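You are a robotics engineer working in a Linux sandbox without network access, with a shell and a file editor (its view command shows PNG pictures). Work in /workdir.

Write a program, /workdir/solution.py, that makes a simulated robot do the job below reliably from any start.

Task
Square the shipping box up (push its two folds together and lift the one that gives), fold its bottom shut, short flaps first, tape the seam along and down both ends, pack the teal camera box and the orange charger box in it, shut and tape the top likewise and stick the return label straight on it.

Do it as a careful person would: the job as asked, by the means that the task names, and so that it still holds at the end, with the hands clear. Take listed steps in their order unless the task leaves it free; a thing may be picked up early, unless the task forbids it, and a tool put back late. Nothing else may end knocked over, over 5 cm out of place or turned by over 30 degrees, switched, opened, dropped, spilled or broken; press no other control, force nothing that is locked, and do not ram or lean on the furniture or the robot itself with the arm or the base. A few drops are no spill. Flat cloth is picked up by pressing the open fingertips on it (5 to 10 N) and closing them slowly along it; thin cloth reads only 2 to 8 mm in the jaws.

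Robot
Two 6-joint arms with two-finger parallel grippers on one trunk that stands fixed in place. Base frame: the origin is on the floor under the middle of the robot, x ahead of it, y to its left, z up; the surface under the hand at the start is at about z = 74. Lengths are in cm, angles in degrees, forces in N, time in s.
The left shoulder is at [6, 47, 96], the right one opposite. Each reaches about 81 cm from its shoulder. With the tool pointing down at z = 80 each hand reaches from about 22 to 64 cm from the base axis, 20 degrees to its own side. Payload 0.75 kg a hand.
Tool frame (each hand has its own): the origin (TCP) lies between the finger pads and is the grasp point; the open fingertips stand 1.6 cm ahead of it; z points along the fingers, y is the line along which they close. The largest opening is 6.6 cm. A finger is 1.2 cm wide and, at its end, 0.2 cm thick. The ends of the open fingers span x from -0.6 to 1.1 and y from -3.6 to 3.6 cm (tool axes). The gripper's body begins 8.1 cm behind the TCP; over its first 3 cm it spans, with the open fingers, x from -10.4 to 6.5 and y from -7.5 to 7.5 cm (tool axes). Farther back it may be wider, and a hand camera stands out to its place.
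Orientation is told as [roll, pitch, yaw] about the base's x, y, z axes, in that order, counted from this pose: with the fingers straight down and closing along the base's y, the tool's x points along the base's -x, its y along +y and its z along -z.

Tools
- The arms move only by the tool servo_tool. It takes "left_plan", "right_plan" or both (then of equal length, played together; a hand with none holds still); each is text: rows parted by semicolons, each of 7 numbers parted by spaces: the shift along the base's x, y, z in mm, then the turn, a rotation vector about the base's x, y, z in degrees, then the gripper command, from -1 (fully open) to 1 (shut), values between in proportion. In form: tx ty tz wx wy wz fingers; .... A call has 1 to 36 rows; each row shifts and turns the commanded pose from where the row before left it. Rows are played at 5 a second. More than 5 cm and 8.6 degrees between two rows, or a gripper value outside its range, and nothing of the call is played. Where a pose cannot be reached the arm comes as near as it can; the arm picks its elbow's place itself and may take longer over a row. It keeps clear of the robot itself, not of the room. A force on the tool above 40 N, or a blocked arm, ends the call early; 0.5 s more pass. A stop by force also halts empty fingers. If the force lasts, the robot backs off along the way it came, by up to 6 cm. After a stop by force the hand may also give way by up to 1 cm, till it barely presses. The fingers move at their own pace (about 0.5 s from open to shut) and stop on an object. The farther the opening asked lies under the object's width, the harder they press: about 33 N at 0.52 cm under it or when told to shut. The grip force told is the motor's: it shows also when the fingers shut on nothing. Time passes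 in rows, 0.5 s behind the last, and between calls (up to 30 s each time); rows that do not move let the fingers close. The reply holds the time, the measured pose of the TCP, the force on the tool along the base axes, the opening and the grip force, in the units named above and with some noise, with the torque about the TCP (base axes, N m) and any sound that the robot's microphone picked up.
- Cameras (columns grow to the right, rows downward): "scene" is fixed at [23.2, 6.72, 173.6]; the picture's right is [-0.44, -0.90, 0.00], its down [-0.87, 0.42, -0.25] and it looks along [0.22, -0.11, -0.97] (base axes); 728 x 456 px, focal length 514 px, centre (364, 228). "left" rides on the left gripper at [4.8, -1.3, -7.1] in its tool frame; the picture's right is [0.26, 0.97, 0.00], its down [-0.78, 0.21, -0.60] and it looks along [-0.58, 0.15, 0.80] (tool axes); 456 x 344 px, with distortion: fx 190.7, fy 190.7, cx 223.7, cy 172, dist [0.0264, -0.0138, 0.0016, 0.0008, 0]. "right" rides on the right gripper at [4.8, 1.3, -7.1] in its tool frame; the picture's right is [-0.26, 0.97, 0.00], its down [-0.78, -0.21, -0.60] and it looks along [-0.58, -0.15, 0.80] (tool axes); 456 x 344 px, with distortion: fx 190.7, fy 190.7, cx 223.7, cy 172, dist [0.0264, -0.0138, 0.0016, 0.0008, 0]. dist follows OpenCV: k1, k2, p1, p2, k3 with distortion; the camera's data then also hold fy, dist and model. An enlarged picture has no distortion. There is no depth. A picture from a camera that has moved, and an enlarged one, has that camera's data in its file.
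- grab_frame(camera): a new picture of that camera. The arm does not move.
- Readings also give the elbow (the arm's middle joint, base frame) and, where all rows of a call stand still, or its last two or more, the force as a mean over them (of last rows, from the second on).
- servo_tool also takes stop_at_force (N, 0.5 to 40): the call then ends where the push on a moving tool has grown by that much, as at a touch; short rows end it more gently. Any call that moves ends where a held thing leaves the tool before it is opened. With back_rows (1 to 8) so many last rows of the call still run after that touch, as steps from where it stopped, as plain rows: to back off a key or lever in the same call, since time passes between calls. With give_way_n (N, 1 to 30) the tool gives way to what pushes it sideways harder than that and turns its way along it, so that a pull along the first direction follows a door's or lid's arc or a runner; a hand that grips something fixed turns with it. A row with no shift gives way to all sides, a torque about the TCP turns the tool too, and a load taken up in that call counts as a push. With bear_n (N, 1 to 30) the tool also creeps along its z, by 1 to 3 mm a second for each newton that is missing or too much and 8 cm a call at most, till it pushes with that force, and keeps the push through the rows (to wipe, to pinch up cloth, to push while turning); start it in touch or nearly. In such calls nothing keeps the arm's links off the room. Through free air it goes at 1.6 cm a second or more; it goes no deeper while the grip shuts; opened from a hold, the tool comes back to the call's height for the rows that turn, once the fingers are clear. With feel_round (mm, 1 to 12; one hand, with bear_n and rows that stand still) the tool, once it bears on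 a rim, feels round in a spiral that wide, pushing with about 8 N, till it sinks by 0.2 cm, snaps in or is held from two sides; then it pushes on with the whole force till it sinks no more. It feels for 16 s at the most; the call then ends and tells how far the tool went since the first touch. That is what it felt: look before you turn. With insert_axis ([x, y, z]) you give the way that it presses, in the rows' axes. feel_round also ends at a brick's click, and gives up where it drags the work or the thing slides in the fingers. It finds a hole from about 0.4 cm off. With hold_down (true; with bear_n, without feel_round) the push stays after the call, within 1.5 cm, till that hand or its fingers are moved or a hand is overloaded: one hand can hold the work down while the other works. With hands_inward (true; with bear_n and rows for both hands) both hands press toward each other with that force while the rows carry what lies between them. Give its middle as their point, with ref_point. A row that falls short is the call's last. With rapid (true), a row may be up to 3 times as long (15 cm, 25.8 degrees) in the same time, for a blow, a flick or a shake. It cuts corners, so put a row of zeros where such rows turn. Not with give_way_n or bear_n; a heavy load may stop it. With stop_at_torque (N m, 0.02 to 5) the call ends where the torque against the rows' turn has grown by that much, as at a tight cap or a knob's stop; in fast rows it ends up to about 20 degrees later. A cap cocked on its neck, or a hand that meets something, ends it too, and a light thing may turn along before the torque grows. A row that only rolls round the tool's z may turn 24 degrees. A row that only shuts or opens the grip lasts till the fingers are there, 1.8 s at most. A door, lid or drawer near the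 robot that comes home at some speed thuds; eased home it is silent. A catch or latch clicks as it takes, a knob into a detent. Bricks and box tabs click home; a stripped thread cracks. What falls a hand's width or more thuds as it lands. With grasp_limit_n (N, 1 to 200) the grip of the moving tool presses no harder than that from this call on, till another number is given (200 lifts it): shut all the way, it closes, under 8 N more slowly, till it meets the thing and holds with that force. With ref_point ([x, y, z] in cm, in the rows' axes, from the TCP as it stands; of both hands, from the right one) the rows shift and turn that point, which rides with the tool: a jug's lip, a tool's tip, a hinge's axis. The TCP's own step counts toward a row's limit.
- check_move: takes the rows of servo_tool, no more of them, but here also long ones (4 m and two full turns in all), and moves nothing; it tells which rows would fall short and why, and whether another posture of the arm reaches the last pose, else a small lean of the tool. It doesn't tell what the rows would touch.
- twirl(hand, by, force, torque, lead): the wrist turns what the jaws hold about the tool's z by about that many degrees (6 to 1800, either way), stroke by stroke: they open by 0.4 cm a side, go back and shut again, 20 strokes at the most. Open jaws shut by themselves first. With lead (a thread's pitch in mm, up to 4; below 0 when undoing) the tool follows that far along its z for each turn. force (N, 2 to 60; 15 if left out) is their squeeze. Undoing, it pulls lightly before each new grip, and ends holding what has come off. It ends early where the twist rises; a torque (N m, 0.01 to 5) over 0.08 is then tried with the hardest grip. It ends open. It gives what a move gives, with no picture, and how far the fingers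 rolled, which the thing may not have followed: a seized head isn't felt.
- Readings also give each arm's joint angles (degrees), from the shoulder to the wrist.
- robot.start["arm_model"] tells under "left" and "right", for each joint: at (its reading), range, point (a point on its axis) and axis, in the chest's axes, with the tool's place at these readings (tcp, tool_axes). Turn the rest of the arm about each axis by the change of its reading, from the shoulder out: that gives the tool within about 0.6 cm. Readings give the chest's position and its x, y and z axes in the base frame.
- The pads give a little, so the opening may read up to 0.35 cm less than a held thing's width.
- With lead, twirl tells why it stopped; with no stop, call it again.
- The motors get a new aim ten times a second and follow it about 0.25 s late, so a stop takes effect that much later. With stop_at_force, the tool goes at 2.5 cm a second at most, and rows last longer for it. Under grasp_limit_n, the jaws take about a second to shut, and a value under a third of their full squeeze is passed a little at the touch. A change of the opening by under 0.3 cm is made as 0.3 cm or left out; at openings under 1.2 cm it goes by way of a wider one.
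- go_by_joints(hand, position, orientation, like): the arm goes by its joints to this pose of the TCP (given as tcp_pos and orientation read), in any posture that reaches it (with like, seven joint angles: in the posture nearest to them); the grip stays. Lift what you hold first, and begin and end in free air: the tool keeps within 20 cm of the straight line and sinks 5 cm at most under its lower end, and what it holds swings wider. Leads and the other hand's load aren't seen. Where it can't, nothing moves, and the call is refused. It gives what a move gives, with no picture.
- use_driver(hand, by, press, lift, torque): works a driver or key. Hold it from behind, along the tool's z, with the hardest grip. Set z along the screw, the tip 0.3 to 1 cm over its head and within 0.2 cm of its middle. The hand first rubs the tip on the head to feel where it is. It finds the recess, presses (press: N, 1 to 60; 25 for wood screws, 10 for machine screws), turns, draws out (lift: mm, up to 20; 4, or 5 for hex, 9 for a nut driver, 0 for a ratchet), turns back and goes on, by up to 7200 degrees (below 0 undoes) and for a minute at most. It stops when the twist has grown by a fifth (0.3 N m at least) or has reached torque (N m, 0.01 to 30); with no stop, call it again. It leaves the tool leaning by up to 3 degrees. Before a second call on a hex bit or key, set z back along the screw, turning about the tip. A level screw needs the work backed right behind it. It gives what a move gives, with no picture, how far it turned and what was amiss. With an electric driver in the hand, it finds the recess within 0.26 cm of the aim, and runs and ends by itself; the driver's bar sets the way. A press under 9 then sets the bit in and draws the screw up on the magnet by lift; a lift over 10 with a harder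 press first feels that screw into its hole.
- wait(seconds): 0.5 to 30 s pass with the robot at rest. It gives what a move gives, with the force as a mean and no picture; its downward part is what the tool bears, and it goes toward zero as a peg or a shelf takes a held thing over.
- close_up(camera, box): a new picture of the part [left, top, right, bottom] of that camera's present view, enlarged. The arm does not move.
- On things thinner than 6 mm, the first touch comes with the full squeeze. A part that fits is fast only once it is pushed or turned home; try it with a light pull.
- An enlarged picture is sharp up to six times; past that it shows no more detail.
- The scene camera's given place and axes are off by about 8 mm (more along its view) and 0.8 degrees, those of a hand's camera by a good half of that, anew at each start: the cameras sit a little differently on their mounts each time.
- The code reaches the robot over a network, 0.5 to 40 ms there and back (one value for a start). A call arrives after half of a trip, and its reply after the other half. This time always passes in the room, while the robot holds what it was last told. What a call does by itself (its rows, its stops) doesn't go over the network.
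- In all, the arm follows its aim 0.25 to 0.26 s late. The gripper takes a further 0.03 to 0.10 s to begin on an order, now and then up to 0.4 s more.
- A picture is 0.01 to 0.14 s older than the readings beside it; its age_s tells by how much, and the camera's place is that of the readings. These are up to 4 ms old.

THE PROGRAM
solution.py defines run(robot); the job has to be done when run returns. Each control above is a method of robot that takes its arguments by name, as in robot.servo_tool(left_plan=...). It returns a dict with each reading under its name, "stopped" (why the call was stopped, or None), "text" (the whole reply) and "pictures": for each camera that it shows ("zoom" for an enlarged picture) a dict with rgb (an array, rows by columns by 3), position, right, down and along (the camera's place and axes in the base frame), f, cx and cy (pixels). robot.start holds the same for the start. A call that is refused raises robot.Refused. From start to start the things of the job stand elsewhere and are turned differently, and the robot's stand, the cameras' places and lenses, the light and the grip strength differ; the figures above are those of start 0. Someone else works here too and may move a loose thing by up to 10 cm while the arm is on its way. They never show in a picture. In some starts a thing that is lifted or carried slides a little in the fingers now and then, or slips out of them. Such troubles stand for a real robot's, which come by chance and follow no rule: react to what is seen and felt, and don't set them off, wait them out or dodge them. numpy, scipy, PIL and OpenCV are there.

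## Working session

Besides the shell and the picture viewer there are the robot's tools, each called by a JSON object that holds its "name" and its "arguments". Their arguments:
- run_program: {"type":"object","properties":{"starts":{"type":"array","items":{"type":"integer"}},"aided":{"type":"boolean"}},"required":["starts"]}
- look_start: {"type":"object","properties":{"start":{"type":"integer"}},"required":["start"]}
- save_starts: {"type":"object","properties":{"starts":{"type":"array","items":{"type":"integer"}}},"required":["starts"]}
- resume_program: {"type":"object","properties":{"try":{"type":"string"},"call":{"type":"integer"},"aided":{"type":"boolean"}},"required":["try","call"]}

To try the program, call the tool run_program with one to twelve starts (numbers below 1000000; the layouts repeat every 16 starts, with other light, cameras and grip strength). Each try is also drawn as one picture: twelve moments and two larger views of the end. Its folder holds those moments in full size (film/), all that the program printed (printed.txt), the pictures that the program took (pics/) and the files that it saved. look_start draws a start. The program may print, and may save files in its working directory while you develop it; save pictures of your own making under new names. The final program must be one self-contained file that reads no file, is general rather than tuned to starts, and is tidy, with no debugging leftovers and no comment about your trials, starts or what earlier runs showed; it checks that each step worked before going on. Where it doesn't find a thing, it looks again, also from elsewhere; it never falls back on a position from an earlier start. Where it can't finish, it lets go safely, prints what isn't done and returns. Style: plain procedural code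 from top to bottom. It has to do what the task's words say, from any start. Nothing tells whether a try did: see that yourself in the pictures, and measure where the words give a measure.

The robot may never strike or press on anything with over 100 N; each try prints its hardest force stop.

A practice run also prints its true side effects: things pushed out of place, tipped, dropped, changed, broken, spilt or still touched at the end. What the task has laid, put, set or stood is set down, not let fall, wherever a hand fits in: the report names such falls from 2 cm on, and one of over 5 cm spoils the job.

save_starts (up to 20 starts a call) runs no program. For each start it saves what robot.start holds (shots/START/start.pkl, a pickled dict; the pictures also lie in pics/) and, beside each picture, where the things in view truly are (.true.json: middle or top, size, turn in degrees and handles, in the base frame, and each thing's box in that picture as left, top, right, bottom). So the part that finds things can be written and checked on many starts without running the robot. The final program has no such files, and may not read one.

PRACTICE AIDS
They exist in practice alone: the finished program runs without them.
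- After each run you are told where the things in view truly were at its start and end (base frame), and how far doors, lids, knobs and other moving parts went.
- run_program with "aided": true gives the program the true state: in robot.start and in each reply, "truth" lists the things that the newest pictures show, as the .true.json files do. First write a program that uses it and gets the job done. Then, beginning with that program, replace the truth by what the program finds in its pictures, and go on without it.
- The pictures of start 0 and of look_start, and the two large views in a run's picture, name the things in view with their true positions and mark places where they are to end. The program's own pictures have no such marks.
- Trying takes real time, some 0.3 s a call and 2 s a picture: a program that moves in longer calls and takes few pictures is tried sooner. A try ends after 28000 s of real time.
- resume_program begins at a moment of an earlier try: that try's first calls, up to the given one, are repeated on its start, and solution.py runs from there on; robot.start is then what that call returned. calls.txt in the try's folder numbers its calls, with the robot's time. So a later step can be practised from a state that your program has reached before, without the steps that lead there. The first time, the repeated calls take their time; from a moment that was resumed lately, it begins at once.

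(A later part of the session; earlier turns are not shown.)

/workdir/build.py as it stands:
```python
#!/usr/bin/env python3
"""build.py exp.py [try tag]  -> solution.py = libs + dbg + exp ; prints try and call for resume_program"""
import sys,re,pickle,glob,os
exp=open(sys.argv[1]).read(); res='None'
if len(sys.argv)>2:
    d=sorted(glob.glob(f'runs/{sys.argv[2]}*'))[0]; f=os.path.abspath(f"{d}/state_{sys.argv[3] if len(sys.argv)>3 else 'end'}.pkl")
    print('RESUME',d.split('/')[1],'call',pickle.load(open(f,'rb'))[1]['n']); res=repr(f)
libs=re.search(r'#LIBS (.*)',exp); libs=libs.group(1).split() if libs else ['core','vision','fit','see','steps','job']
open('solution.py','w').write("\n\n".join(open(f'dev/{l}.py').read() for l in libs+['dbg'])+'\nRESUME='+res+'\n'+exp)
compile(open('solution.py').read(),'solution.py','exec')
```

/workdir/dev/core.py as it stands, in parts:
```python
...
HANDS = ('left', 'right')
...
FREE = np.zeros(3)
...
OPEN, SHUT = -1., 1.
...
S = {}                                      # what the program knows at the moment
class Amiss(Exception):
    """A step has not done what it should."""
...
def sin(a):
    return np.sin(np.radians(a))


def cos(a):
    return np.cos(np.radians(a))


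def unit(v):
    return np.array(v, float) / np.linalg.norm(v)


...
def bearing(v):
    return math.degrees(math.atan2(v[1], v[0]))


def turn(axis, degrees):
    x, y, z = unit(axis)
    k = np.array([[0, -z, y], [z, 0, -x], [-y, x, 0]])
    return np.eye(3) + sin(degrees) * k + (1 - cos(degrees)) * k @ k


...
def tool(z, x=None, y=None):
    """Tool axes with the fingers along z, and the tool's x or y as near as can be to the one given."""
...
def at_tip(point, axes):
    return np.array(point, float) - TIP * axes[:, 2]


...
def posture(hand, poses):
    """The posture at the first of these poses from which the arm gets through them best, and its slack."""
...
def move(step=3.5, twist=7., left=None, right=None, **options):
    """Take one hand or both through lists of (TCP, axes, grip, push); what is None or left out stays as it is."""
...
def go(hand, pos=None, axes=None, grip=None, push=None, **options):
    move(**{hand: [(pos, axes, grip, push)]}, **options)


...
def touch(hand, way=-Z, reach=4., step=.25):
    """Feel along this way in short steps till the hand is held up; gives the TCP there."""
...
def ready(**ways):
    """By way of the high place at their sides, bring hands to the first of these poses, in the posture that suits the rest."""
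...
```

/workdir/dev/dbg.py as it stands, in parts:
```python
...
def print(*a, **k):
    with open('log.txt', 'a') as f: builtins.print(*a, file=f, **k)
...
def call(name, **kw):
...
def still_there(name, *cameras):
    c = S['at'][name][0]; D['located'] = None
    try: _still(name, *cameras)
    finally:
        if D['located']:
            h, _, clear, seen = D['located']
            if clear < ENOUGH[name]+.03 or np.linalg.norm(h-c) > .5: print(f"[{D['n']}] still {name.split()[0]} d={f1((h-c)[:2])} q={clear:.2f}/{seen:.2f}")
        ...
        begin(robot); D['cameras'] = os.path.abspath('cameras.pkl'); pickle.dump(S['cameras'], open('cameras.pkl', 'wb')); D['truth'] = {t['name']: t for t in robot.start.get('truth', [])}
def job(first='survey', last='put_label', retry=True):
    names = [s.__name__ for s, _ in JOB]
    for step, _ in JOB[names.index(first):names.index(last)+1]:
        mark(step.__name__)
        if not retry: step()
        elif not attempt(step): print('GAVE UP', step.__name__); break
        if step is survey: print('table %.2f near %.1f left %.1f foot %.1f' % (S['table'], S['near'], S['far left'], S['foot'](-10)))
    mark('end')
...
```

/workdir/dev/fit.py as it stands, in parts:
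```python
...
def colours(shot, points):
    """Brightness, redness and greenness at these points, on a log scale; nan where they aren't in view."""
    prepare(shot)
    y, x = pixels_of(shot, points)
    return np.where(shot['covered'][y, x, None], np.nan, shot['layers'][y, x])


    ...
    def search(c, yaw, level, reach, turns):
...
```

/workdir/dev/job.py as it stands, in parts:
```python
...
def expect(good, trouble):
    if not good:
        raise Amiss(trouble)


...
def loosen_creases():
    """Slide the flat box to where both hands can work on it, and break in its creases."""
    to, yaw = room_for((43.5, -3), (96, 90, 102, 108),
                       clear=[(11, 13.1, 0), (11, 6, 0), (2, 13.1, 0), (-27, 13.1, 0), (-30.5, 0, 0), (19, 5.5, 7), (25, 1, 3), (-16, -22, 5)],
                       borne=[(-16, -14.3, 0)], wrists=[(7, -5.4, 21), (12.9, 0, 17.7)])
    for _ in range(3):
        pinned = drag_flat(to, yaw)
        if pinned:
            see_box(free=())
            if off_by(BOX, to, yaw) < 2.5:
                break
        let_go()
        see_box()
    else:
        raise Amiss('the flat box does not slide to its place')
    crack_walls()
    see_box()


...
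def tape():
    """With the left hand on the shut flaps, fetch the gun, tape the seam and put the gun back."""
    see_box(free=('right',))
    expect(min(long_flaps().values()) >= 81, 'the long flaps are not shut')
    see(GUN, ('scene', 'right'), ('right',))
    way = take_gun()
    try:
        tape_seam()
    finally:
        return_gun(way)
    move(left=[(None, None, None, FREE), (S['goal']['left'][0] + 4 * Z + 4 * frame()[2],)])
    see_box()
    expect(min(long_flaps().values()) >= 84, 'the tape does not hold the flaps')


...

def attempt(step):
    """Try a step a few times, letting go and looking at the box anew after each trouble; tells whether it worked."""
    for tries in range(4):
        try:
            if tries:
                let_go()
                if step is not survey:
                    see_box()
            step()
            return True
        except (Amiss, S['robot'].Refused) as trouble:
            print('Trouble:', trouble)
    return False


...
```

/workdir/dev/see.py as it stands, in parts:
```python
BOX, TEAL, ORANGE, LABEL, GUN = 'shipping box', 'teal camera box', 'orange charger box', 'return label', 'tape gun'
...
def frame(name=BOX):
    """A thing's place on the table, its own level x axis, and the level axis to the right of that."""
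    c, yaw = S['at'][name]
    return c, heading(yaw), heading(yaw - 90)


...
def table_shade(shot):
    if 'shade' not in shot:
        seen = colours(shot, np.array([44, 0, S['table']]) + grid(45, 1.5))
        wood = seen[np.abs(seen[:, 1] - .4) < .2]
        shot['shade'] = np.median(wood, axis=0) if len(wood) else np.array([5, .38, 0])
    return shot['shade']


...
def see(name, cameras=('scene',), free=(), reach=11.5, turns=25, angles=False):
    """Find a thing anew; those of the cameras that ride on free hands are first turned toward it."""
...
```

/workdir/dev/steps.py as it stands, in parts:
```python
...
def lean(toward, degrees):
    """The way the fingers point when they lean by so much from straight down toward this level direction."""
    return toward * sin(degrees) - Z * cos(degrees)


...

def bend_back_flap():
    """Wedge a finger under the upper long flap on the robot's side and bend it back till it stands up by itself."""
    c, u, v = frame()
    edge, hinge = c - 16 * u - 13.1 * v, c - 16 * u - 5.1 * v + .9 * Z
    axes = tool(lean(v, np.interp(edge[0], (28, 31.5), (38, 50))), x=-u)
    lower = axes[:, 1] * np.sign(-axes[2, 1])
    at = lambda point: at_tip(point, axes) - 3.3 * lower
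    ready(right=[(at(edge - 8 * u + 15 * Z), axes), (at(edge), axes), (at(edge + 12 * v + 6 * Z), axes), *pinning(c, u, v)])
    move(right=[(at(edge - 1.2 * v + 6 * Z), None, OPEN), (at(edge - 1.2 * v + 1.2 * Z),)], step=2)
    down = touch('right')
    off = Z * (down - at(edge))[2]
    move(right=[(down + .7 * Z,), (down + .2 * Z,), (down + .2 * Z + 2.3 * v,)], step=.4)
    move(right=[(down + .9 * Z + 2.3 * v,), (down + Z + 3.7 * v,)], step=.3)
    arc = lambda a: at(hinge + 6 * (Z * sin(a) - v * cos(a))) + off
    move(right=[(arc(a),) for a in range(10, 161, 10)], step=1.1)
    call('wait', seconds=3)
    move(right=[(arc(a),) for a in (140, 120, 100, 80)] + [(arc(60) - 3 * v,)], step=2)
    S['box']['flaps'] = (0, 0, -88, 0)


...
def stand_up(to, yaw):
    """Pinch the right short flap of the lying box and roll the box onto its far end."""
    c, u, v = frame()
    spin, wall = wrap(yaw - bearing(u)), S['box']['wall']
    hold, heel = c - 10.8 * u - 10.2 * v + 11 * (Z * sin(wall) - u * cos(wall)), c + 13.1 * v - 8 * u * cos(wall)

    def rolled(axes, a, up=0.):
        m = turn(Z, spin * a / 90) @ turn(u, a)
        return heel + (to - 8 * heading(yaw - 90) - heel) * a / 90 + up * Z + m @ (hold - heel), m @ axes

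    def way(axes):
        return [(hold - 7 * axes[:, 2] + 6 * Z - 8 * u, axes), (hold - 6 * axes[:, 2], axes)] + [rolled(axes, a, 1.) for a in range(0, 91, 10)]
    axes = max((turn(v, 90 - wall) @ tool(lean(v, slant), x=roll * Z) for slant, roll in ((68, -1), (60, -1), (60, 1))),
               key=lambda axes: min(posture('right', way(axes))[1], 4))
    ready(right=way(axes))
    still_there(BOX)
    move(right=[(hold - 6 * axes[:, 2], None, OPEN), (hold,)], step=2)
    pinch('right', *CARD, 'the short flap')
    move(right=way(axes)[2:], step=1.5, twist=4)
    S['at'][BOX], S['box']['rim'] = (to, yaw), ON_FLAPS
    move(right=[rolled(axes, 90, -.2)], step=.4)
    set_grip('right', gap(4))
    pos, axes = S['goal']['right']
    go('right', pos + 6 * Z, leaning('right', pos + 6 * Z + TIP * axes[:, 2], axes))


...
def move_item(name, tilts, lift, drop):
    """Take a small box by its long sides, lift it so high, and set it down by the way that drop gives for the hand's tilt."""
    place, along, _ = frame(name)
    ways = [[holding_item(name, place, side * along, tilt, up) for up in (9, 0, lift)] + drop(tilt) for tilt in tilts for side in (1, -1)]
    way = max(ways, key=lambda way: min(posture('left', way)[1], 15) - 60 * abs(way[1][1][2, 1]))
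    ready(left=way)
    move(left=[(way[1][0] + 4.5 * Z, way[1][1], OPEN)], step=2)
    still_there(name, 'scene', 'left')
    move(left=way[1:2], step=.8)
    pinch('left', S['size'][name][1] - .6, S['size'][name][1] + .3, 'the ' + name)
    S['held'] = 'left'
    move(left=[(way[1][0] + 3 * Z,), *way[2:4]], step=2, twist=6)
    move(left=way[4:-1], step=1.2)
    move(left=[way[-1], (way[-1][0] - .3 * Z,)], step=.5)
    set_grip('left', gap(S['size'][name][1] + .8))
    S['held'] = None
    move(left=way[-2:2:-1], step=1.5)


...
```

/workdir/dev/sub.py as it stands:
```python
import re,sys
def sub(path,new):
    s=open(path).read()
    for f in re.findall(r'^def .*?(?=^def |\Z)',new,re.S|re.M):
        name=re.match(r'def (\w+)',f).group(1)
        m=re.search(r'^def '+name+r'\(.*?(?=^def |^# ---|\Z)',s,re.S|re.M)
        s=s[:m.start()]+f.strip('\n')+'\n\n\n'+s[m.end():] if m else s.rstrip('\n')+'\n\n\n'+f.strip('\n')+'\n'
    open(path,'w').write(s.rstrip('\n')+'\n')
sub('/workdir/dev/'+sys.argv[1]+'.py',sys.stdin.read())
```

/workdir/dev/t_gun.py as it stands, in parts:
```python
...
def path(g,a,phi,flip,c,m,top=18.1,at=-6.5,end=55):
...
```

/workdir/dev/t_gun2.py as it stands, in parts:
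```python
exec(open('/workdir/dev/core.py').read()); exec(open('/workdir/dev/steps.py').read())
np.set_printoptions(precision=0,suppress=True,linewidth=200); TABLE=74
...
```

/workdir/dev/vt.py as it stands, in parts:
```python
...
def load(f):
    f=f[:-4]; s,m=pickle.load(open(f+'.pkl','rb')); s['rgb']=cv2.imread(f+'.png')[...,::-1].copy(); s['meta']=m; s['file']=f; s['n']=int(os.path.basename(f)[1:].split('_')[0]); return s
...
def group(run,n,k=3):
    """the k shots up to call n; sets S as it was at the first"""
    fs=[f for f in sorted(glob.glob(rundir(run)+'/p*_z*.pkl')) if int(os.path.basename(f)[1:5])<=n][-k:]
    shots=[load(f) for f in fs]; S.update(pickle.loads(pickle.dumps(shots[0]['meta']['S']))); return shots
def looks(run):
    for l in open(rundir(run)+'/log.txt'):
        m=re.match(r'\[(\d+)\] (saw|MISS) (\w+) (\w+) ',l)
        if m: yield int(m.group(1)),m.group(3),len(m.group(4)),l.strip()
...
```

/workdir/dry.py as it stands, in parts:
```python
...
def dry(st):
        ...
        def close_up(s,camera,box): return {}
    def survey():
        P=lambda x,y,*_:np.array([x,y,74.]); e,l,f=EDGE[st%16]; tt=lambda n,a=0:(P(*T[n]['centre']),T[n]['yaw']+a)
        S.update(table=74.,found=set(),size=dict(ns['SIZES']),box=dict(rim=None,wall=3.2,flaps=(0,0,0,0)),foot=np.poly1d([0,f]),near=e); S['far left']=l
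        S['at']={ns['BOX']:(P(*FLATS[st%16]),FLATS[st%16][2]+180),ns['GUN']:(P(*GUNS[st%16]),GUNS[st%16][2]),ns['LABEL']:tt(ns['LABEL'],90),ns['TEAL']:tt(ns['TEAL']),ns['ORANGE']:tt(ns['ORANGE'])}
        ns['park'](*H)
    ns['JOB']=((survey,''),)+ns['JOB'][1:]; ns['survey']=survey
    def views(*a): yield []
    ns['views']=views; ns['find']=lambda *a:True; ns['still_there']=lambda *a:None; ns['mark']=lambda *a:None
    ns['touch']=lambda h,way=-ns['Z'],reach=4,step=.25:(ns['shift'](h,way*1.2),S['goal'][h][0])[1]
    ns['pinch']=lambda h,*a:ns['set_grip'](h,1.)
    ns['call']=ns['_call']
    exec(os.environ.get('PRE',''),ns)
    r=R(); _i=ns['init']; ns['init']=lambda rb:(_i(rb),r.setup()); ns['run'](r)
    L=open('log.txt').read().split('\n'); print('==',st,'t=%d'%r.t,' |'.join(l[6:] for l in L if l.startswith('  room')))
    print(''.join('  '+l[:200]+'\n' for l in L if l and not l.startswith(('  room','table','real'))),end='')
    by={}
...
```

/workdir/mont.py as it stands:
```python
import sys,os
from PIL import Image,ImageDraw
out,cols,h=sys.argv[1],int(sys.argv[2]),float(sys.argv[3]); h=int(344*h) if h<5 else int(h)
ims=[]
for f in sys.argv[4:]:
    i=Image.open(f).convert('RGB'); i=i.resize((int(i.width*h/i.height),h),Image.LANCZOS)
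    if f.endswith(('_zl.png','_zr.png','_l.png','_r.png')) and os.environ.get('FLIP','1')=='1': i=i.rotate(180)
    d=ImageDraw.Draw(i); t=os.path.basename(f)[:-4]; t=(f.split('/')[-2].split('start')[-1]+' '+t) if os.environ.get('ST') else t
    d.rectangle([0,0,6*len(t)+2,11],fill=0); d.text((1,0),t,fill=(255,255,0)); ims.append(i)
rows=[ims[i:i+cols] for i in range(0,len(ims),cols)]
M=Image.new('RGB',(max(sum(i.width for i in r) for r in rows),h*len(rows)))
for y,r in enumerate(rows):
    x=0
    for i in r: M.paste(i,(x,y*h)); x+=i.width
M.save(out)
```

```bash
cd /workdir; for s in 4 0; do n=$(python3 -c "
import pickle;print(pickle.load(open('runs/110_start$s/state_push_folds1.pkl','rb'))[1]['n'])"); ./t 110_start$s $((n+10)) $((n+32)) lr | grep -v -E 'touch|peer|swing' | cut -c1-215 | sed 's/push_folds:[0-9]* //; s/ w=[0-9.]*//g'; done; ./l 110_start14 150 | grep -E "MISS"
```

```text
176 |L p=42.0 7.3 75.6 e=0.1 0.2 0.0 F=-10 13 8 |R p=47.6 -31.2 78.4 e=0.0 -0.3 -0.3 F=1 -4 -6  ||43.0 -4.7 74.2 y-82 t0 bK=-85 wL=22
177 |L p=42.9 6.3 75.6 e=0.8 0.9 0.0 F=-10 18 8 |R p=47.2 -28.1 85.4 e=-0.0 0.3 -0.3 F=-0 -4 -4  ||43.6 -6.0 74.2 y-84 t0 bK=-85 wL=54
178 |L p=42.9 3.2 75.4 e=0.4 0.3 0.0 F=-2 6 7 |R p=46.4 -23.5 89.4 e=-0.2 0.4 -0.2 F=-10 -10 1  ||43.1 -9.4 74.8 y-87 t3 bK=-84 wL=85
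179 |L p=43.3 2.6 75.3 e=0.8 0.5 0.1 F=1 4 3 |R p=46.2 -19.0 89.1 e=0.5 -0.9 -0.3 F=-7 -14 1  ||39.9 -16.2 77.7 y-93 t14 bK=-77 tF=2 wL=128
180 |L p=43.3 2.6 75.2 e=0.8 0.6 0.0 F=0 -0 3 |R p=46.2 -18.8 89.0 e=0.5 -0.8 -0.4 F=2 -3 5  ||39.8 -16.1 77.7 y-93 t15 bK=-77 tF=2 wL=129
181 |L p=40.3 20.7 88.9 e=0.4 0.0 -0.4 F=9 -4 -5  ||39.4 -10.7 74.2 y-86 t0 bK=-76 wL=109
182 |R p=44.6 -12.5 86.2 e=-0.3 0.1 -0.4 F=-10 -10 2  ||38.7 -7.1 74.2 y-81 t0 bK=-76 wL=117
183  ||38.7 -6.9 74.2 y-81 t0 bK=-76 wL=117
184 |R p=46.8 -25.7 88.2 e=-0.1 -0.1 -0.4 F=12 7 -2  ||38.7 -6.8 74.2 y-81 t0 bK=-76 wL=68
185 |R p=47.4 -29.5 96.4 e=0.0 0.1 -0.3 F=2 0 -5  
190 views:886  
216 |L p=40.0 7.0 76.0 e=0.3 0.1 0.1 F=-8 12 4 |R p=46.3 -31.0 78.7 e=-0.3 0.1 -0.6 F=-1 -4 -7  ||41.4 -4.8 74.2 y-80 t0 bK=-82 wL=20
217 |L p=40.8 5.7 75.9 e=0.8 0.6 -0.0 F=-6 18 9 |R p=45.8 -28.1 85.8 e=-0.4 0.4 -0.6 F=0 -4 -5  ||42.1 -6.3 74.2 y-81 t0 bK=-81 wL=54
218 |L p=40.5 2.6 75.8 e=0.1 0.0 0.0 F=0 2 3 |R p=44.9 -23.4 89.7 e=-0.5 0.7 -0.5 F=-11 -11 -0  ||41.4 -9.8 74.9 y-83 t4 bK=-80 wL=85
219 |L p=41.0 2.2 75.6 e=0.5 0.4 0.1 F=0 4 2 |R p=44.7 -19.1 89.5 e=0.4 -1.0 -0.6 F=-10 -17 1  ||39.6 -15.9 77.2 y-87 t12 bK=-76 tF=2 wL=123
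220 |L p=41.0 2.2 75.6 e=0.5 0.4 0.0 F=-1 2 3 |R p=44.7 -19.1 89.4 e=0.4 -0.9 -0.7 F=-6 -10 2  ||39.5 -15.9 77.1 y-88 t12 bK=-76 tF=2 wL=123
221 |L p=37.5 20.7 89.5 e=0.3 0.3 -0.3 F=7 -5 -4  ||39.7 -9.8 74.2 y-81 t0 bK=-75 wL=103
222 |R p=42.8 -12.6 86.7 e=-0.5 0.3 -0.6 F=-10 -11 2  ||39.0 -7.1 74.2 y-80 t0 bK=-75 wL=116
223  ||39.1 -6.9 74.2 y-80 t0 bK=-75 wL=117
224 |R p=45.5 -25.7 88.8 e=-0.1 -0.1 -0.6 F=12 8 -2  ||39.1 -4.9 74.2 y-81 t0 bK=-75 wL=62
225 |R p=46.3 -29.5 96.8 e=-0.1 0.1 -0.5 F=0 -0 -7  
230 views:886  
[103] MISS shipping slr 40.0 3.2 106 q=0.06/0.27 w3 f0 0 0 0 | T c=44.1 -3.3 74.2 yaw=-82 tilt=0 wK=178 wL=2 wR=2
[104] MISS shipping slrs 38.4 -0.9 112 q=0.07/0.25 w3 f0 0 0 0 | T c=44.1 -3.3 74.2 yaw=-82 tilt=0 wK=178 wL=2 wR=2
[105] MISS shipping slrss 35.3 0.9 76 q=0.06/0.25 w3 f0 0 0 0 | T c=44.1 -3.3 74.2 yaw=-82 tilt=0 wK=178 wL=2 wR=2
```

```bash
cd /workdir; python3 dev/sub.py steps <<'E'
def on_fold(knee, u, a, side, forked):
    """The right hand's pose on the rising fold, with the walls at angle a: forked over it, or behind it with the fingers' edges."""
    along = u * cos(a) - Z * sin(a)
    corner = knee - 16 * along - .45 * (u * sin(a) + Z * cos(a))
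    if forked:
        tilt = 27 if a <= 90 else math.degrees(math.asin(.42 * sin(a)))
        axes = tool(lean(u, tilt), x=side * np.cross(u, Z))
        tip = corner + 2.5 * (axes[:, 2] if a < 90 - tilt else along) + 3.3 * (u * cos(tilt) + Z * sin(tilt))
    else:
        axes = tool(lean(u, np.interp(a, (10, 45, 90), (20, -2, -24))), x=side * u)
        tip = corner + 2.2 * axes[:, 2] - (.85 * side + .25) * axes[:, 0]
    return at_tip(tip + max(S['table'] + .4 - tip[2], 0) * Z, axes), axes


def push_folds():
    """Push the box's two folds together, so that the right one rises: up to square, or if it is half up, so far past that it stays."""
    c, u, v = frame()
    forked, first = S['box']['wall'] > 27, max(S['box']['wall'] - 4, 6)
    angles = [first] + [a for a in range(16, 107 if forked else 89, 9) if a > first]
    slid = lambda a: -5 * u * (cos(min(first, 90)) - cos(min(a, 90)))
    shove = lambda a: min(a / 4, 6) * unit((22 + 16 * cos(a)) * u - 16 * sin(a) * Z)
    shoving = lambda a, side, off=0.: on_fold(c - 11 * u + .35 * Z + slid(a) + off, u, a, side, forked)

    def stopping(a, side, off=0.):
        axes = tool(lean(unit(.15 * v - u), np.interp(a, (50, 106), (28, 49))), x=side * v)
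        return at_tip(c + 11.2 * u + slid(a) + off, axes), axes
    rights = {side: [shoving(first, side, 12 * Z - 3 * u)] + [shoving(a, side) for a in angles + [132] * forked] for side in (-1, 1)}
    lefts = {side: [stopping(first, side, 16 * Z + 4 * u)] + [stopping(a, side) for a in angles] for side in (-1, 1)}
    right, left = (max(ways, key=lambda side: min(posture(hand, ways[side])[1], 4)) for hand, ways in (('right', rights), ('left', lefts)))
    ready(right=rights[right], left=lefts[left])
    still_there(BOX)
    move(left=[(*stopping(first, left, 1.5 * u + 8 * Z), SHUT), stopping(first, left, 1.5 * u + 1.2 * Z)],
         right=[(*shoving(first, right, 5 * Z - 3 * u), OPEN), shoving(first, right, (1 + forked) * Z - 3 * u)], step=2)
    low = (touch('left') - stopping(first, left)[0])[2] * Z
    go('right', *shoving(first, right, forked * Z - 2 * u))
    for k in range(0, len(angles), 3):
        move(right=[(*shoving(a, right), None, shove(a)) for a in angles[k:k + 3]],
             left=[(*stopping(a, left, low), None, -(shove(a) @ u) * u - Z) for a in angles[k:k + 3]], step=1.)
    S['at'][BOX], S['box']['wall'] = (c + slid(90), bearing(u)), 78 if forked else 40
    away = [(None, None, None, FREE), stopping(angles[-1], left, 3 * u + 7 * Z), stopping(70, left, 16 * u + 14 * Z)]
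    if forked:
        go('right', push=2 * u - 8 * Z)
        move(left=away)
        move(right=[(*shoving(a, right), None, u - 6 * Z) for a in (115, 124, 131)], step=1.)
    call('wait', seconds=25 if forked else 5)
    move(right=[(*shoving(a, right), None, FREE) for a in (range(120, 60, -10) if forked else range(80, 20, -10))], step=1.5)
    move(right=[(S['goal']['right'][0] + 8 * Z - 4 * u,)], left=None if forked else away)
E
python3 - <<'E'
import re
s=open('/workdir/dev/steps.py').read()
for n,before in (('on_fold','push_folds'),('pinning','bend_back_flap')):
    m=re.search(r'\n\ndef %s.*?(?=\n\n\ndef |\Z)'%n,s,re.S); t=m.group(0); s=s.replace(t,'').rstrip('\n')+'\n'
    s=s.replace('\n\n\ndef '+before,'\n'+t.rstrip('\n')+'\n\n\ndef '+before)
s=re.sub(r'\n{4,}','\n\n\n',s)
open('/workdir/dev/steps.py','w').write(s)
s=open('/workdir/dev/job.py').read()
s=s.replace("see_box(free=())","see_box(free=('right',))")
open('/workdir/dev/job.py','w').write(s)
E
python3 dev/sub.py job <<'E'
def square_up():
    for _ in range(3):
        if S['box']['wall'] < 7:
            loosen_creases()
        if S['box']['wall'] < 70:
            push_folds()
            see_box()
    expect(70 <= S['box']['wall'] <= 110, 'the box is not square')
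E
python3 dev/sub.py see <<'E'
def see_box(free=HANDS, **expected):
    """Find the box and how its walls and flaps stand, beginning from what is expected."""
    S['box'].update(expected)
    return see(BOX, ('scene', *free), free, angles=True)
E
cat > dev/once.py <<'E'
def exp(robot):
    job(RESUME_AT or 'survey', retry=2)
E
python3 - <<'E'
s=open('/workdir/dev/dbg.py').read()
s=s.replace("""        if not retry: step()
        elif not attempt(step): print('GAVE UP', step.__name__); break""","""        if not retry: step()
        elif not attempt(step, retry): print('GAVE UP', step.__name__); break""").replace("retry=True","retry=4")
open('/workdir/dev/dbg.py','w').write(s)
s=open('/workdir/dev/job.py').read()
s=s.replace("def attempt(step):","def attempt(step, times=4):").replace("for tries in range(4):","for tries in range(times):")
open('/workdir/dev/job.py','w').write(s)
s=open('/workdir/build.py').read()
s=s.replace("+'\\nRESUME='+res+'\\n'+exp","+'\\nRESUME='+res+'\\nRESUME_AT='+repr(sys.argv[3] if len(sys.argv)>3 else None)+'\\n'+exp")
open('/workdir/build.py','w').write(s)
E
python3 build.py dev/once.py; python3 dry.py 0 5 8 9 | grep -v == | sed 's/drag_flat: L table [-0-9.]*;//; s/let_go: L table [-0-9.]*;//; s/push_folds: L table [-0-9.]*;//'
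```

```text
     crack_walls/bend_back_flap: R body 17.6; push_folds: L label 0.6;  stand_up: R body 16.9; fold_short_flaps: R other arm 2.0; turn_over: L label 0.7
     fold_short_flaps: R other arm 2.0
     crack_walls/bend_back_flap: R body 16.7; crack_walls: R body 17.7; push_folds: left fast -37.3;  stand_up: right LIMIT3 -22.7; see_box/see/peer: right LIMIT3 -28.8; fold_short_flaps: R other arm 2.0; turn_over: L label 0.5
    crack_walls/bend_back_flap: R body 15.3; crack_walls: R body 16.7; push_folds: L label 0.7;  stand_up: right fast -47.0; stand_up: right LIMIT5 -15.8; turn_over: L label 0.0; spread_long_flaps/pinch_long_flaps: L other arm 1.4; spread_long_flaps/pinch_long_flaps: R other arm 1.6; spread_long_flaps: right fast -37.2
```

```bash
cd /workdir; python3 - <<'E'
s=open('/workdir/dev/steps.py').read()
s=s.replace("slid = lambda a: -5 * u * (cos(min(first, 90)) - cos(min(a, 90)))","slid = lambda a: (0 if forked else -5) * u * (cos(first) - cos(a))")
s=s.replace("""    axes = max((turn(v, 90 - wall) @ tool(lean(v, slant), x=roll * Z) for slant, roll in ((68, -1), (60, -1), (60, 1))),""","""    axes = max((turn(v, 90 - wall) @ tool(lean(v, slant), x=-Z) for slant in (68, 60, 52, 44)),""")
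open('/workdir/dev/steps.py','w').write(s)
E
cat > /workdir/d <<'E'
#!/bin/bash
cd /workdir; python3 dry.py "$@" | sed 's/drag_flat: L table [-0-9.]*;//; s/let_go: L table [-0-9.]*;//; s/push_folds: L table [-0-9.]*;//; s/fold_short_flaps: . other arm [12][.0-9]*;\?//g; s/  */ /g; s/^\(== [0-9]* t=[0-9]*\).*/\1/' | tr '\n' ' ' | sed 's/==/\n/g'; echo
E
chmod +x d; python3 build.py dev/once.py; ./d 0 1 2 8 9 6 15
```

```text
 0 t=1138  crack_walls/bend_back_flap: R body 17.6; push_folds: L label 0.5; turn_over: L label 0.7 
 1 t=1127  let_go: L body 17.6;  
 2 t=1126  set_aside/move_item: L label 0.7; crack_walls/bend_back_flap: R body 17.4; push_folds: L label 0.8; stand_up: right fast -41.3; turn_over: L label 0.0 
 8 t=1160  crack_walls/bend_back_flap: R body 16.7; crack_walls: R body 17.7; push_folds: left fast -36.2; stand_up: right LIMIT3 -22.7; see_box/see/peer: right LIMIT3 -29.5; turn_over: L label 0.5 
 9 t=1089  crack_walls/bend_back_flap: R body 15.3; crack_walls: R body 16.7; push_folds: L label 0.7; stand_up: right LIMIT5 -2.6; turn_over: L label 0.0; spread_long_flaps/pinch_long_flaps: L other arm 1.4; spread_long_flaps/pinch_long_flaps: R other arm 1.6; spread_long_flaps: right fast -37.2 
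 6 t=1125  crack_walls/bend_back_flap: R body 17.6;  
 15 t=1105  crack_walls/bend_back_flap: R body 16.6; crack_walls: R body 17.7; turn_over: L label 0.7 
```

{"name": "run_program", "arguments": {"starts": [3,4,11,14], "aided": true}}

```text
start 3: the program ran to its end; ended at 265 s after 148 calls; force stops 0; side effects: none; picture: runs/111_start3/film.png
truly, at the start (base frame, cm): shipping box middle [41.5, 0.0, 74.2], turned -70.0 degrees; teal camera box middle [47.2, 26.9, 76.1], turned -158.0 degrees; shipping box inside top [37.3, -1.5, 82.3], turned -70.0 degrees; orange charger box middle [33.0, 24.6, 75.7], turned 14.0 degrees; return label middle [61.4, 30.5, 81.5], turned -112.0 degrees; shipping box left bottom flap middle [32.3, -0.1, 74.8], turned to 0.0 degrees (shut 90.0, open 0.0); shipping box front bottom flap middle [32.9, -3.1, 74.2], turned to 0.0 degrees (shut 90.0, open 0.0); shipping box left wall middle [40.5, 2.8, 74.8], turned to 2.0 degrees (shut 90.0, open 0.0); shipping box back bottom flap middle [38.3, -18.2, 75.1], turned to 0.0 degrees (shut 90.0, open 0.0); shipping box back wall middle [46.9, -15.1, 75.1], turned to 178.0 degrees (shut 90.0, open 0.0); shipping box left top flap middle [48.7, 5.8, 74.8], turned to 0.0 degrees (shut 90.0, open 0.0); shipping box front top flap middle [50.1, 3.0, 74.2], turned to 0.0 degrees (shut 90.0, open 0.0); shipping box back top flap middle [55.5, -12.0, 75.1], turned to 0.0 degrees (shut 90.0, open 0.0); label feeder middle [63.8, 29.5, 77.7], turned -112.0 degrees
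truly, at the end (base frame, cm): shipping box middle [44.7, -1.8, 74.2], turned -86.0 degrees; teal camera box middle [47.2, 26.9, 76.1], turned -158.0 degrees; shipping box inside top [40.2, -2.1, 82.3], turned -86.0 degrees; orange charger box middle [35.5, 28.4, 75.7], turned 91.0 degrees; return label middle [61.4, 30.5, 81.5], turned -112.0 degrees; shipping box back bottom flap middle [40.5, -17.8, 81.8], turned to -88.2 degrees (shut 90.0, open 0.0); shipping box right bottom flap middle [37.2, -21.2, 75.7], turned to -0.4 degrees (shut 90.0, open 0.0); shipping box back wall middle [45.7, -17.5, 77.8], turned to 168.5 degrees (shut 90.0, open 0.0); shipping box right wall middle [45.9, -20.7, 75.8], turned to 11.5 degrees (shut 90.0, open 0.0); shipping box back top flap middle [54.8, -16.9, 77.8], turned to 0.0 degrees (shut 90.0, open 0.0); red tape gun middle [49.7, -45.2, 76.9], turned 17.0 degrees
truly, parts that move: shipping box left bottom flap turns from 90 (shut) to 0 (open) degrees: 0 at the start, 0 to 0 on the way, 0 at the end; shipping box front bottom flap turns from 90 (shut) to 0 (open) degrees: 0 at the start, 0 to 0.7 on the way, 0.1 at the end; shipping box left wall turns from 90 (shut) to 0 (open) degrees: 2 at the start, 2 to 44.6 on the way, 11.5 at the end; shipping box back bottom flap turns from 90 (shut) to 0 (open) degrees: 0 at the start, -155 to 0 on the way, -88.2 at the end; shipping box back wall turns from 90 (shut) to 0 (open) degrees: 178 at the start, 135.4 to 178 on the way, 168.5 at the end; shipping box left top flap turns from 90 (shut) to 0 (open) degrees: 0 at the start, -0.1 to 0 on the way, -0.1 at the end; shipping box front top flap turns from 90 (shut) to 0 (open) degrees: 0 at the start, 0 to 1.2 on the way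, 0.9 at the end; shipping box back top flap turns from 90 (shut) to 0 (open) degrees: 0 at the start, 0 to 0 on the way, 0 at the end

start 4: the program ran to its end; ended at 292 s after 163 calls; force stops 0; side effects: none; picture: runs/111_start4/film.png
truly, at the start (base frame, cm): shipping box middle [43.7, -8.9, 74.2], turned -76.0 degrees; teal camera box middle [43.5, 23.1, 76.1], turned -25.0 degrees; shipping box inside top [39.4, -10.0, 82.3], turned -76.0 degrees; orange charger box middle [36.5, 12.0, 75.7], turned 94.0 degrees; return label middle [58.2, 16.6, 81.5], turned -87.0 degrees; shipping box left bottom flap middle [34.5, -8.1, 74.8], turned to 0.0 degrees (shut 90.0, open 0.0); label feeder middle [60.8, 16.7, 77.7], turned -87.0 degrees; shipping box front bottom flap middle [34.8, -11.1, 74.2], turned to 0.0 degrees (shut 90.0, open 0.0); shipping box left wall middle [43.0, -6.0, 74.8], turned to 2.0 degrees (shut 90.0, open 0.0); shipping box left top flap middle [51.5, -3.9, 74.8], turned to 0.0 degrees (shut 90.0, open 0.0); shipping box back bottom flap middle [38.7, -26.7, 75.1], turned to 0.0 degrees (shut 90.0, open 0.0); shipping box front top flap middle [52.6, -6.8, 74.2], turned to 0.0 degrees (shut 90.0, open 0.0); shipping box back wall middle [47.5, -24.5, 75.1], turned to 178.0 degrees (shut 90.0, open 0.0); shipping box back top flap middle [56.4, -22.3, 75.1], turned to 0.0 degrees (shut 90.0, open 0.0)
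truly, at the end (base frame, cm): shipping box middle [42.7, -4.4, 74.2], turned -82.0 degrees; teal camera box middle [36.0, 27.6, 76.1], turned -91.0 degrees; shipping box inside top [38.3, -5.0, 82.3], turned -82.0 degrees; orange charger box middle [44.3, 27.8, 75.7], turned 90.0 degrees; return label middle [58.2, 16.6, 81.5], turned -87.0 degrees; shipping box back bottom flap middle [39.6, -20.6, 82.1], turned to -86.1 degrees (shut 90.0, open 0.0); shipping box right bottom flap middle [36.7, -24.3, 75.9], turned to -0.4 degrees (shut 90.0, open 0.0); shipping box back wall middle [44.9, -19.9, 78.0], turned to 167.6 degrees (shut 90.0, open 0.0); shipping box right wall middle [45.4, -23.1, 75.9], turned to 12.4 degrees (shut 90.0, open 0.0); shipping box back top flap middle [54.0, -18.6, 78.0], turned to 0.0 degrees (shut 90.0, open 0.0); shipping box right top flap middle [54.0, -21.8, 75.9], turned to 0.5 degrees (shut 90.0, open 0.0); red tape gun middle [46.2, -54.1, 76.9], turned 12.0 degrees
truly, parts that move: shipping box left bottom flap turns from 90 (shut) to 0 (open) degrees: 0 at the start, 0 to 0 on the way, 0 at the end; shipping box front bottom flap turns from 90 (shut) to 0 (open) degrees: 0 at the start, 0 to 1.3 on the way, 0 at the end; shipping box left wall turns from 90 (shut) to 0 (open) degrees: 2 at the start, 2 to 45.4 on the way, 12.4 at the end; shipping box left top flap turns from 90 (shut) to 0 (open) degrees: 0 at the start, -0.2 to 0 on the way, -0.2 at the end; shipping box back bottom flap turns from 90 (shut) to 0 (open) degrees: 0 at the start, -151.6 to 0 on the way, -86.1 at the end; shipping box front top flap turns from 90 (shut) to 0 (open) degrees: 0 at the start, 0 to 1.7 on the way, 1 at the end; shipping box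 back wall turns from 90 (shut) to 0 (open) degrees: 178 at the start, 134.6 to 178 on the way, 167.6 at the end; shipping box back top flap turns from 90 (shut) to 0 (open) degrees: 0 at the start, 0 to 0 on the way, 0 at the end

start 11: the program ran to its end; ended at 333 s after 199 calls; force stops 0; side effects: none; picture: runs/111_start11/film.png
truly, at the start (base frame, cm): teal camera box middle [47.7, 18.7, 76.1], turned -63.0 degrees; shipping box inside top [41.9, -8.3, 82.3], turned -97.0 degrees; orange charger box middle [32.6, 12.3, 75.7], turned 81.0 degrees; return label middle [58.9, 12.5, 81.5], turned -90.0 degrees; shipping box left bottom flap middle [38.1, -4.8, 74.8], turned to 0.0 degrees (shut 90.0, open 0.0); shipping box front bottom flap middle [37.3, -7.7, 74.2], turned to 0.0 degrees (shut 90.0, open 0.0); shipping box back bottom flap middle [35.3, -23.6, 75.1], turned to 0.0 degrees (shut 90.0, open 0.0); shipping box left wall middle [46.8, -5.9, 74.8], turned to 2.0 degrees (shut 90.0, open 0.0); shipping box back wall middle [44.3, -24.7, 75.1], turned to 178.0 degrees (shut 90.0, open 0.0); shipping box left top flap middle [55.4, -7.0, 74.8], turned to 0.0 degrees (shut 90.0, open 0.0); shipping box front top flap middle [55.4, -10.0, 74.2], turned to 0.0 degrees (shut 90.0, open 0.0); shipping box back top flap middle [53.4, -25.9, 75.1], turned to 0.0 degrees (shut 90.0, open 0.0); label feeder middle [61.5, 12.5, 77.7], turned -90.0 degrees
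truly, at the end (base frame, cm): shipping box middle [43.1, -7.8, 74.2], turned -83.0 degrees; teal camera box middle [36.5, 27.9, 76.1], turned -89.0 degrees; shipping box inside top [38.7, -8.4, 82.3], turned -83.0 degrees; orange charger box middle [44.6, 27.9, 75.7], turned 91.0 degrees; return label middle [58.9, 12.5, 81.5], turned -90.0 degrees; shipping box back bottom flap middle [39.8, -23.9, 82.3], turned to -86.5 degrees (shut 90.0, open 0.0); shipping box right bottom flap middle [36.8, -27.6, 76.0], turned to -0.4 degrees (shut 90.0, open 0.0); shipping box back wall middle [45.0, -23.2, 78.2], turned to 166.7 degrees (shut 90.0, open 0.0); shipping box right wall middle [45.5, -26.5, 76.0], turned to 13.3 degrees (shut 90.0, open 0.0); shipping box back top flap middle [54.1, -22.1, 78.2], turned to 0.0 degrees (shut 90.0, open 0.0); shipping box left bottom flap middle [34.0, -5.7, 76.4], turned to -0.0 degrees (shut 90.0, open 0.0); shipping box front bottom flap middle [34.0, -8.9, 74.2], turned to 0.0 degrees (shut 90.0, open 0.0)
truly, parts that move: shipping box left bottom flap turns from 90 (shut) to 0 (open) degrees: 0 at the start, 0 to 0 on the way, -0 at the end; shipping box front bottom flap turns from 90 (shut) to 0 (open) degrees: 0 at the start, 0 to 1.8 on the way, 0 at the end; shipping box back bottom flap turns from 90 (shut) to 0 (open) degrees: 0 at the start, -152.6 to 0 on the way, -86.5 at the end; shipping box left wall turns from 90 (shut) to 0 (open) degrees: 2 at the start, 2 to 45.5 on the way, 13.3 at the end; shipping box back wall turns from 90 (shut) to 0 (open) degrees: 178 at the start, 134.5 to 178 on the way, 166.7 at the end; shipping box left top flap turns from 90 (shut) to 0 (open) degrees: 0 at the start, 0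 to 0 on the way, -0 at the end; shipping box front top flap turns from 90 (shut) to 0 (open) degrees: 0 at the start, 0 to 1.1 on the way, 0.9 at the end; shipping box back top flap turns from 90 (shut) to 0 (open) degrees: 0 at the start, 0 to 0 on the way, 0 at the end

start 14: the program ran to its end; ended at 155 s after 82 calls; force stops 1, the hardest at 40 N; side effects: ct camera is still touched; picture: runs/111_start14/film.png
truly, at the start (base frame, cm): shipping box middle [45.1, -8.2, 74.2], turned -76.0 degrees; teal camera box middle [46.0, 23.5, 76.1], turned -75.0 degrees; shipping box inside top [40.8, -9.3, 82.3], turned -76.0 degrees; orange charger box middle [35.9, 27.1, 75.7], turned 3.0 degrees; return label middle [56.8, 24.5, 81.5], turned -89.0 degrees; shipping box left bottom flap middle [35.9, -7.5, 74.8], turned to 0.0 degrees (shut 90.0, open 0.0); shipping box front bottom flap middle [36.3, -10.5, 74.2], turned to 0.0 degrees (shut 90.0, open 0.0); shipping box left wall middle [44.4, -5.3, 74.8], turned to 2.0 degrees (shut 90.0, open 0.0); shipping box back bottom flap middle [40.3, -26.0, 75.1], turned to 0.0 degrees (shut 90.0, open 0.0); shipping box left top flap middle [52.8, -3.1, 74.8], turned to 0.0 degrees (shut 90.0, open 0.0); shipping box front top flap middle [53.9, -5.9, 74.2], turned to 0.0 degrees (shut 90.0, open 0.0); shipping box back wall middle [49.1, -23.7, 75.1], turned to 178.0 degrees (shut 90.0, open 0.0); shipping box right bottom flap middle [41.4, -28.8, 74.5], turned to -0.0 degrees (shut 90.0, open 0.0); shipping box right wall middle [49.9, -26.6, 74.5], turned to 2.0 degrees (shut 90.0, open 0.0); shipping box back top flap middle [57.9, -21.4, 75.1], turned to 0.0 degrees (shut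 90.0, open 0.0); label feeder middle [59.4, 24.5, 77.7], turned -89.0 degrees
truly, at the end (base frame, cm): shipping box middle [45.1, -8.2, 74.2], turned -76.0 degrees; teal camera box middle [37.6, 39.1, 76.1], turned -89.0 degrees; shipping box inside top [40.8, -9.3, 82.3], turned -76.0 degrees; orange charger box middle [35.9, 27.1, 75.7], turned 3.0 degrees; return label middle [56.8, 24.5, 81.5], turned -89.0 degrees; label feeder middle [59.4, 24.5, 77.7], turned -89.0 degrees; shipping box back bottom flap middle [40.3, -26.0, 75.1], turned to 0.0 degrees (shut 90.0, open 0.0); shipping box right bottom flap middle [41.4, -28.8, 74.5], turned to -0.0 degrees (shut 90.0, open 0.0); shipping box back wall middle [49.1, -23.7, 75.1], turned to 178.0 degrees (shut 90.0, open 0.0); shipping box right wall middle [49.9, -26.6, 74.5], turned to 2.0 degrees (shut 90.0, open 0.0); red tape gun middle [48.1, -48.6, 76.9], turned -3.0 degrees; shipping box front bottom flap middle [36.3, -10.5, 74.2], turned to 0.0 degrees (shut 90.0, open 0.0)
truly, parts that move: shipping box left bottom flap turns from 90 (shut) to 0 (open) degrees: 0 at the start, 0 to 0 on the way, 0 at the end; shipping box front bottom flap turns from 90 (shut) to 0 (open) degrees: 0 at the start, 0 to 0 on the way, 0 at the end; shipping box left wall turns from 90 (shut) to 0 (open) degrees: 2 at the start, 2 to 2 on the way, 2 at the end; shipping box back bottom flap turns from 90 (shut) to 0 (open) degrees: 0 at the start, 0 to 0 on the way, 0 at the end; shipping box left top flap turns from 90 (shut) to 0 (open) degrees: 0 at the start, 0 to 0 on the way, 0 at the end; shipping box front top flap turns from 90 (shut) to 0 (open) degrees: 0 at the start, 0 to 0 on the way, 0 at the end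; shipping box back wall turns from 90 (shut) to 0 (open) degrees: 178 at the start, 178 to 178 on the way, 178 at the end; shipping box right bottom flap turns from 90 (shut) to 0 (open) degrees: -0 at the start, -0 to -0 on the way, -0 at the end
```

```bash
cd /workdir; for s in 3 4 11 14; do ./l 111_start$s 140 | grep -vE "room|^\[[0-9]{2}\] saw|saw (teal|orange|return)" | sed 's/shipping //; s/ tilt=/ t/; s/ yaw=/ y/' | tail -22; done
```

```text
== 111_start3
MARK survey 0 t=0
table 74.15 near 27.5 left 22.1 foot 68.0
MARK loosen_creases 72 t=145
[101] saw sr 44.5 -2.1 93 q=0.31/0.78 w5 f0 0 6 0 | T c=44.7 -1.7 74.2 y-86 t0 wK=178 wL=2
[147] saw slr 44.5 -2.1 93 q=0.27/0.92 w12 f0 0 -90 0 | T c=44.7 -1.8 74.2 y-86 t0 bK=-88 wK=168 wR=12
MARK square_up 147 t=260
File "solution.py", line 1604, in square_up
push_folds()
File "solution.py", line 1811, in g
mark(f"{name}{D['count'][name]}", True); return f(*a, **k)
File "solution.py", line 1062, in push_folds
rights = {side: [shoving(first, side, 12 * Z - 3 * u)] + [shoving(a, side) for a in angles + [132] * forked] for side in (-1, 1)}
TypeError: can't multiply sequence by non-int of type 'numpy.bool'
MARK crash 147 t=260
real 334
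== 111_start4
MARK survey 0 t=0
table 74.00 near 28.4 left 47.9 foot 70.7
MARK loosen_creases 90 t=170
[118] saw sr 43.5 -4.2 98 q=0.30/0.82 w3 f0 0 -3 0 | T c=42.9 -4.4 74.2 y-82 t0 wK=178 wL=2
[162] saw slr 43.5 -4.1 99 q=0.29/0.96 w12 f0 0 -87 0 | T c=42.7 -4.4 74.2 y-82 t0 bK=-86 tR=0 wK=168 wR=12
MARK square_up 162 t=288
File "solution.py", line 1604, in square_up
push_folds()
File "solution.py", line 1811, in g
mark(f"{name}{D['count'][name]}", True); return f(*a, **k)
File "solution.py", line 1062, in push_folds
rights = {side: [shoving(first, side, 12 * Z - 3 * u)] + [shoving(a, side) for a in angles + [132] * forked] for side in (-1, 1)}
TypeError: can't multiply sequence by non-int of type 'numpy.bool'
MARK crash 162 t=288
real 368
== 111_start11
MARK survey 0 t=0
table 73.80 near 27.2 left 42.2 foot 68.4
MARK loosen_creases 89 t=164
[122] saw slr 42.9 -7.3 97 q=0.33/0.93 w3 f0 0 -3 0 | T  wK=178
[150] saw sr 42.9 -7.3 97 q=0.32/0.79 w3 f0 0 -3 0 | T  wK=178 wL=2
[198] saw slr 42.9 -7.5 98 q=0.29/0.91 w12 f0 0 -87 0 | T c=43.1 -7.8 74.2 y-83 t0 bK=-86 wK=167 wR=13
MARK square_up 198 t=328
File "solution.py", line 1604, in square_up
push_folds()
File "solution.py", line 1811, in g
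mark(f"{name}{D['count'][name]}", True); return f(*a, **k)
File "solution.py", line 1062, in push_folds
rights = {side: [shoving(first, side, 12 * Z - 3 * u)] + [shoving(a, side) for a in angles + [132] * forked] for side in (-1, 1)}
TypeError: can't multiply sequence by non-int of type 'numpy.bool'
MARK crash 198 t=328
real 412
== 111_start14
MARK survey 0 t=0
table 73.85 near 27.2 left 51.8 foot 71.2
[54] still teal d=0.3 -2.2 q=0.31/0.40
Trouble: the teal camera box has been moved
[81] >> stopped in row 7 (left hand): the force on the tool passed its limit at 40 N (the readings are from after the stop); the commanded p
Trouble: stopped in row 7 (left hand): the force on the tool passed its limit at 40 N (the readings are from after the stop); the commanded 
MARK end 81 t=155
real 203
```

```bash
cd /workdir; ./l 111_start14 140 | grep -E "teal|orange"; ./t 111_start14 66 82 l | cut -c1-110; ls runs/111_start14/p00[5-8]*png | tr '\n' ' ' | sed 's,runs/111_start14/,,g'
```

```text
[38] saw teal slsr 45.7 23.4 105 q=0.33/0.42  | T 46.0 23.5 76.1 yaw=-75.0 tilt=0
[38] saw orange slsr 35.6 27.1 2 q=0.29/0.40  | T 35.9 27.1 75.7 yaw=3.0 tilt=0
[42] saw orange sl 35.4 27.0 2 q=0.33/0.46  | T 35.9 27.1 75.7 yaw=3.0 tilt=0
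[46] saw teal sl 45.7 23.3 105 q=0.37/0.50  | T 46.0 23.5 76.1 yaw=-75.0 tilt=0
[54] still teal d=0.3 -2.2 q=0.31/0.40
Trouble: the teal camera box has been moved
[66] saw orange sl 35.4 27.1 2 q=0.38/0.50  | T 35.9 27.1 75.7 yaw=3.0 tilt=0
[70] saw teal sl 47.5 15.3 105 q=0.30/0.47  | T 48.0 15.2 76.1 yaw=-75.0 tilt=0
67 peer:1559 |L p=35.2 35.5 111.1 e=-0.1 -0.0 -0.0 F=-3 0 -0 w=6.61  ||45.1 -8.2 74.2 y-76 t0 
68 views:1559  
71 ready:1465 |L p=42.5 33.9 115.1 e=-0.0 -0.0 0.1 F=-1 0 2 w=6.61  
72 ready:1465 |L p=47.6 15.2 86.7 e=0.0 -0.1 -0.1 F=-8 7 0 w=6.61  ||45.1 -8.2 74.2 y-76 t0 wL=2
73 ready:1465  
74 move_item:1465 |L p=47.3 15.3 82.2 e=-0.2 0.0 -0.0 F=2 -0 4 w=6.61  
77 move_item:1465 |L p=47.2 15.4 77.8 e=-0.3 0.1 0.0 F=-2 -0 4 w=6.61  
78 pinch:1465 |L p=47.3 15.4 77.7 e=-0.2 0.1 -0.0 F=-4 3 4 w=4.9  
79 move_item:1465 |L p=37.0 39.1 87.5 e=-0.2 0.1 -0.2 F=9 -2 -5 w=4.9  ||45.1 -8.2 74.2 y-76 t0 
80 move_item:1465 |L p=37.0 39.3 80.5 e=-0.2 0.3 -0.2 F=2 -1 4 w=4.9  
81 move_item:1465 |L p=37.2 39.4 78.4 e=-0.0 0.4 0.9 F=-2 0 4 w=4.9  
p0053_zs.png p0054_zl.png p0060_zs.png p0061_zl.png p0062_zr.png p0065_zs.png p0066_zl.png p0069_zs.png p0070_zl.png p0075_zs.png p0076_zl.png 
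```

```bash
cd /workdir; python3 dev/sub.py see <<'E'
def table_edge(shots, c, out):
    """How far along this direction from the base axis the table's edge lies, as seen from c on."""
    offsets = np.arange(2, 48, .3)
    points = c + offsets[:, None, None] * out + np.arange(-20, 20.1)[:, None] * np.cross(out, Z)
    woody = np.hstack([np.exp(-(((colours(shot, points) - table_shade(shot)) / [.7, .14, .1]) ** 2).sum(-1)) for shot in shots])
    share = np.nansum(woody, axis=1) / (np.isfinite(woody).sum(1) + 1)
    step = np.nansum(woody[:-4] - woody[4:], axis=1) * [share[k + 4:k + 30].mean() < .3 for k in range(len(share) - 4)]
    if step.max() < 8:
        raise Amiss("the table's edge is not to be seen")
    return c @ out + offsets[step.argmax() + 2]
E
cat > dev/t_v4.py <<'E'
exec(open('/workdir/dev/vt.py').read())
for run in sys.argv[1:]:
  for d in sorted(glob.glob(f'/workdir/runs/{run}*')):
    r=os.path.basename(d); n=next(looks(r))[0]; shots=group(r,n,4)
    out=[]
    for c,o in ((np.array([40,0,74.]),-X),(np.array([52,18,74.]),Y)):
        try: out.append(abs(table_edge(shots,c,o)))
        except Amiss: out.append(0)
    print(r,np.round(out,1))
E
python3 dev/t_v4.py 110
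python3 - <<'E'
s=open('/workdir/dev/steps.py').read()
s=s.replace("""    move(left=[way[-1], (way[-1][0] - .3 * Z,)], step=.5)
""","""    go('left', way[-1][0] + Z, way[-1][1], step=.7)
    touch('left', reach=3)
""").replace("angles + [132] * forked","(*angles, 131 if forked else 88)").replace("(1 + forked) * Z","2 * Z").replace("forked * Z - 2 * u","float(forked) * Z - 2 * u")
open('/workdir/dev/steps.py','w').write(s)
s=open('/workdir/dry.py').read()
s=s.replace("ns['find']=lambda *a:True;","ns['find']=lambda *a:(S['box'].update(wall=np.float64(S['box']['wall'])),True)[1];")
open('/workdir/dry.py','w').write(s)
E
python3 build.py dev/once.py; ./d 3
```

```text
110_start0 [23.3 47.9]
110_start11 [27.2 42.2]
110_start14 [27.2 51.8]
110_start3 [27.5 22.4]
110_start4 [28.4 47.9]
110_start7 [27.8 42.8]

 3 t=1078   
```

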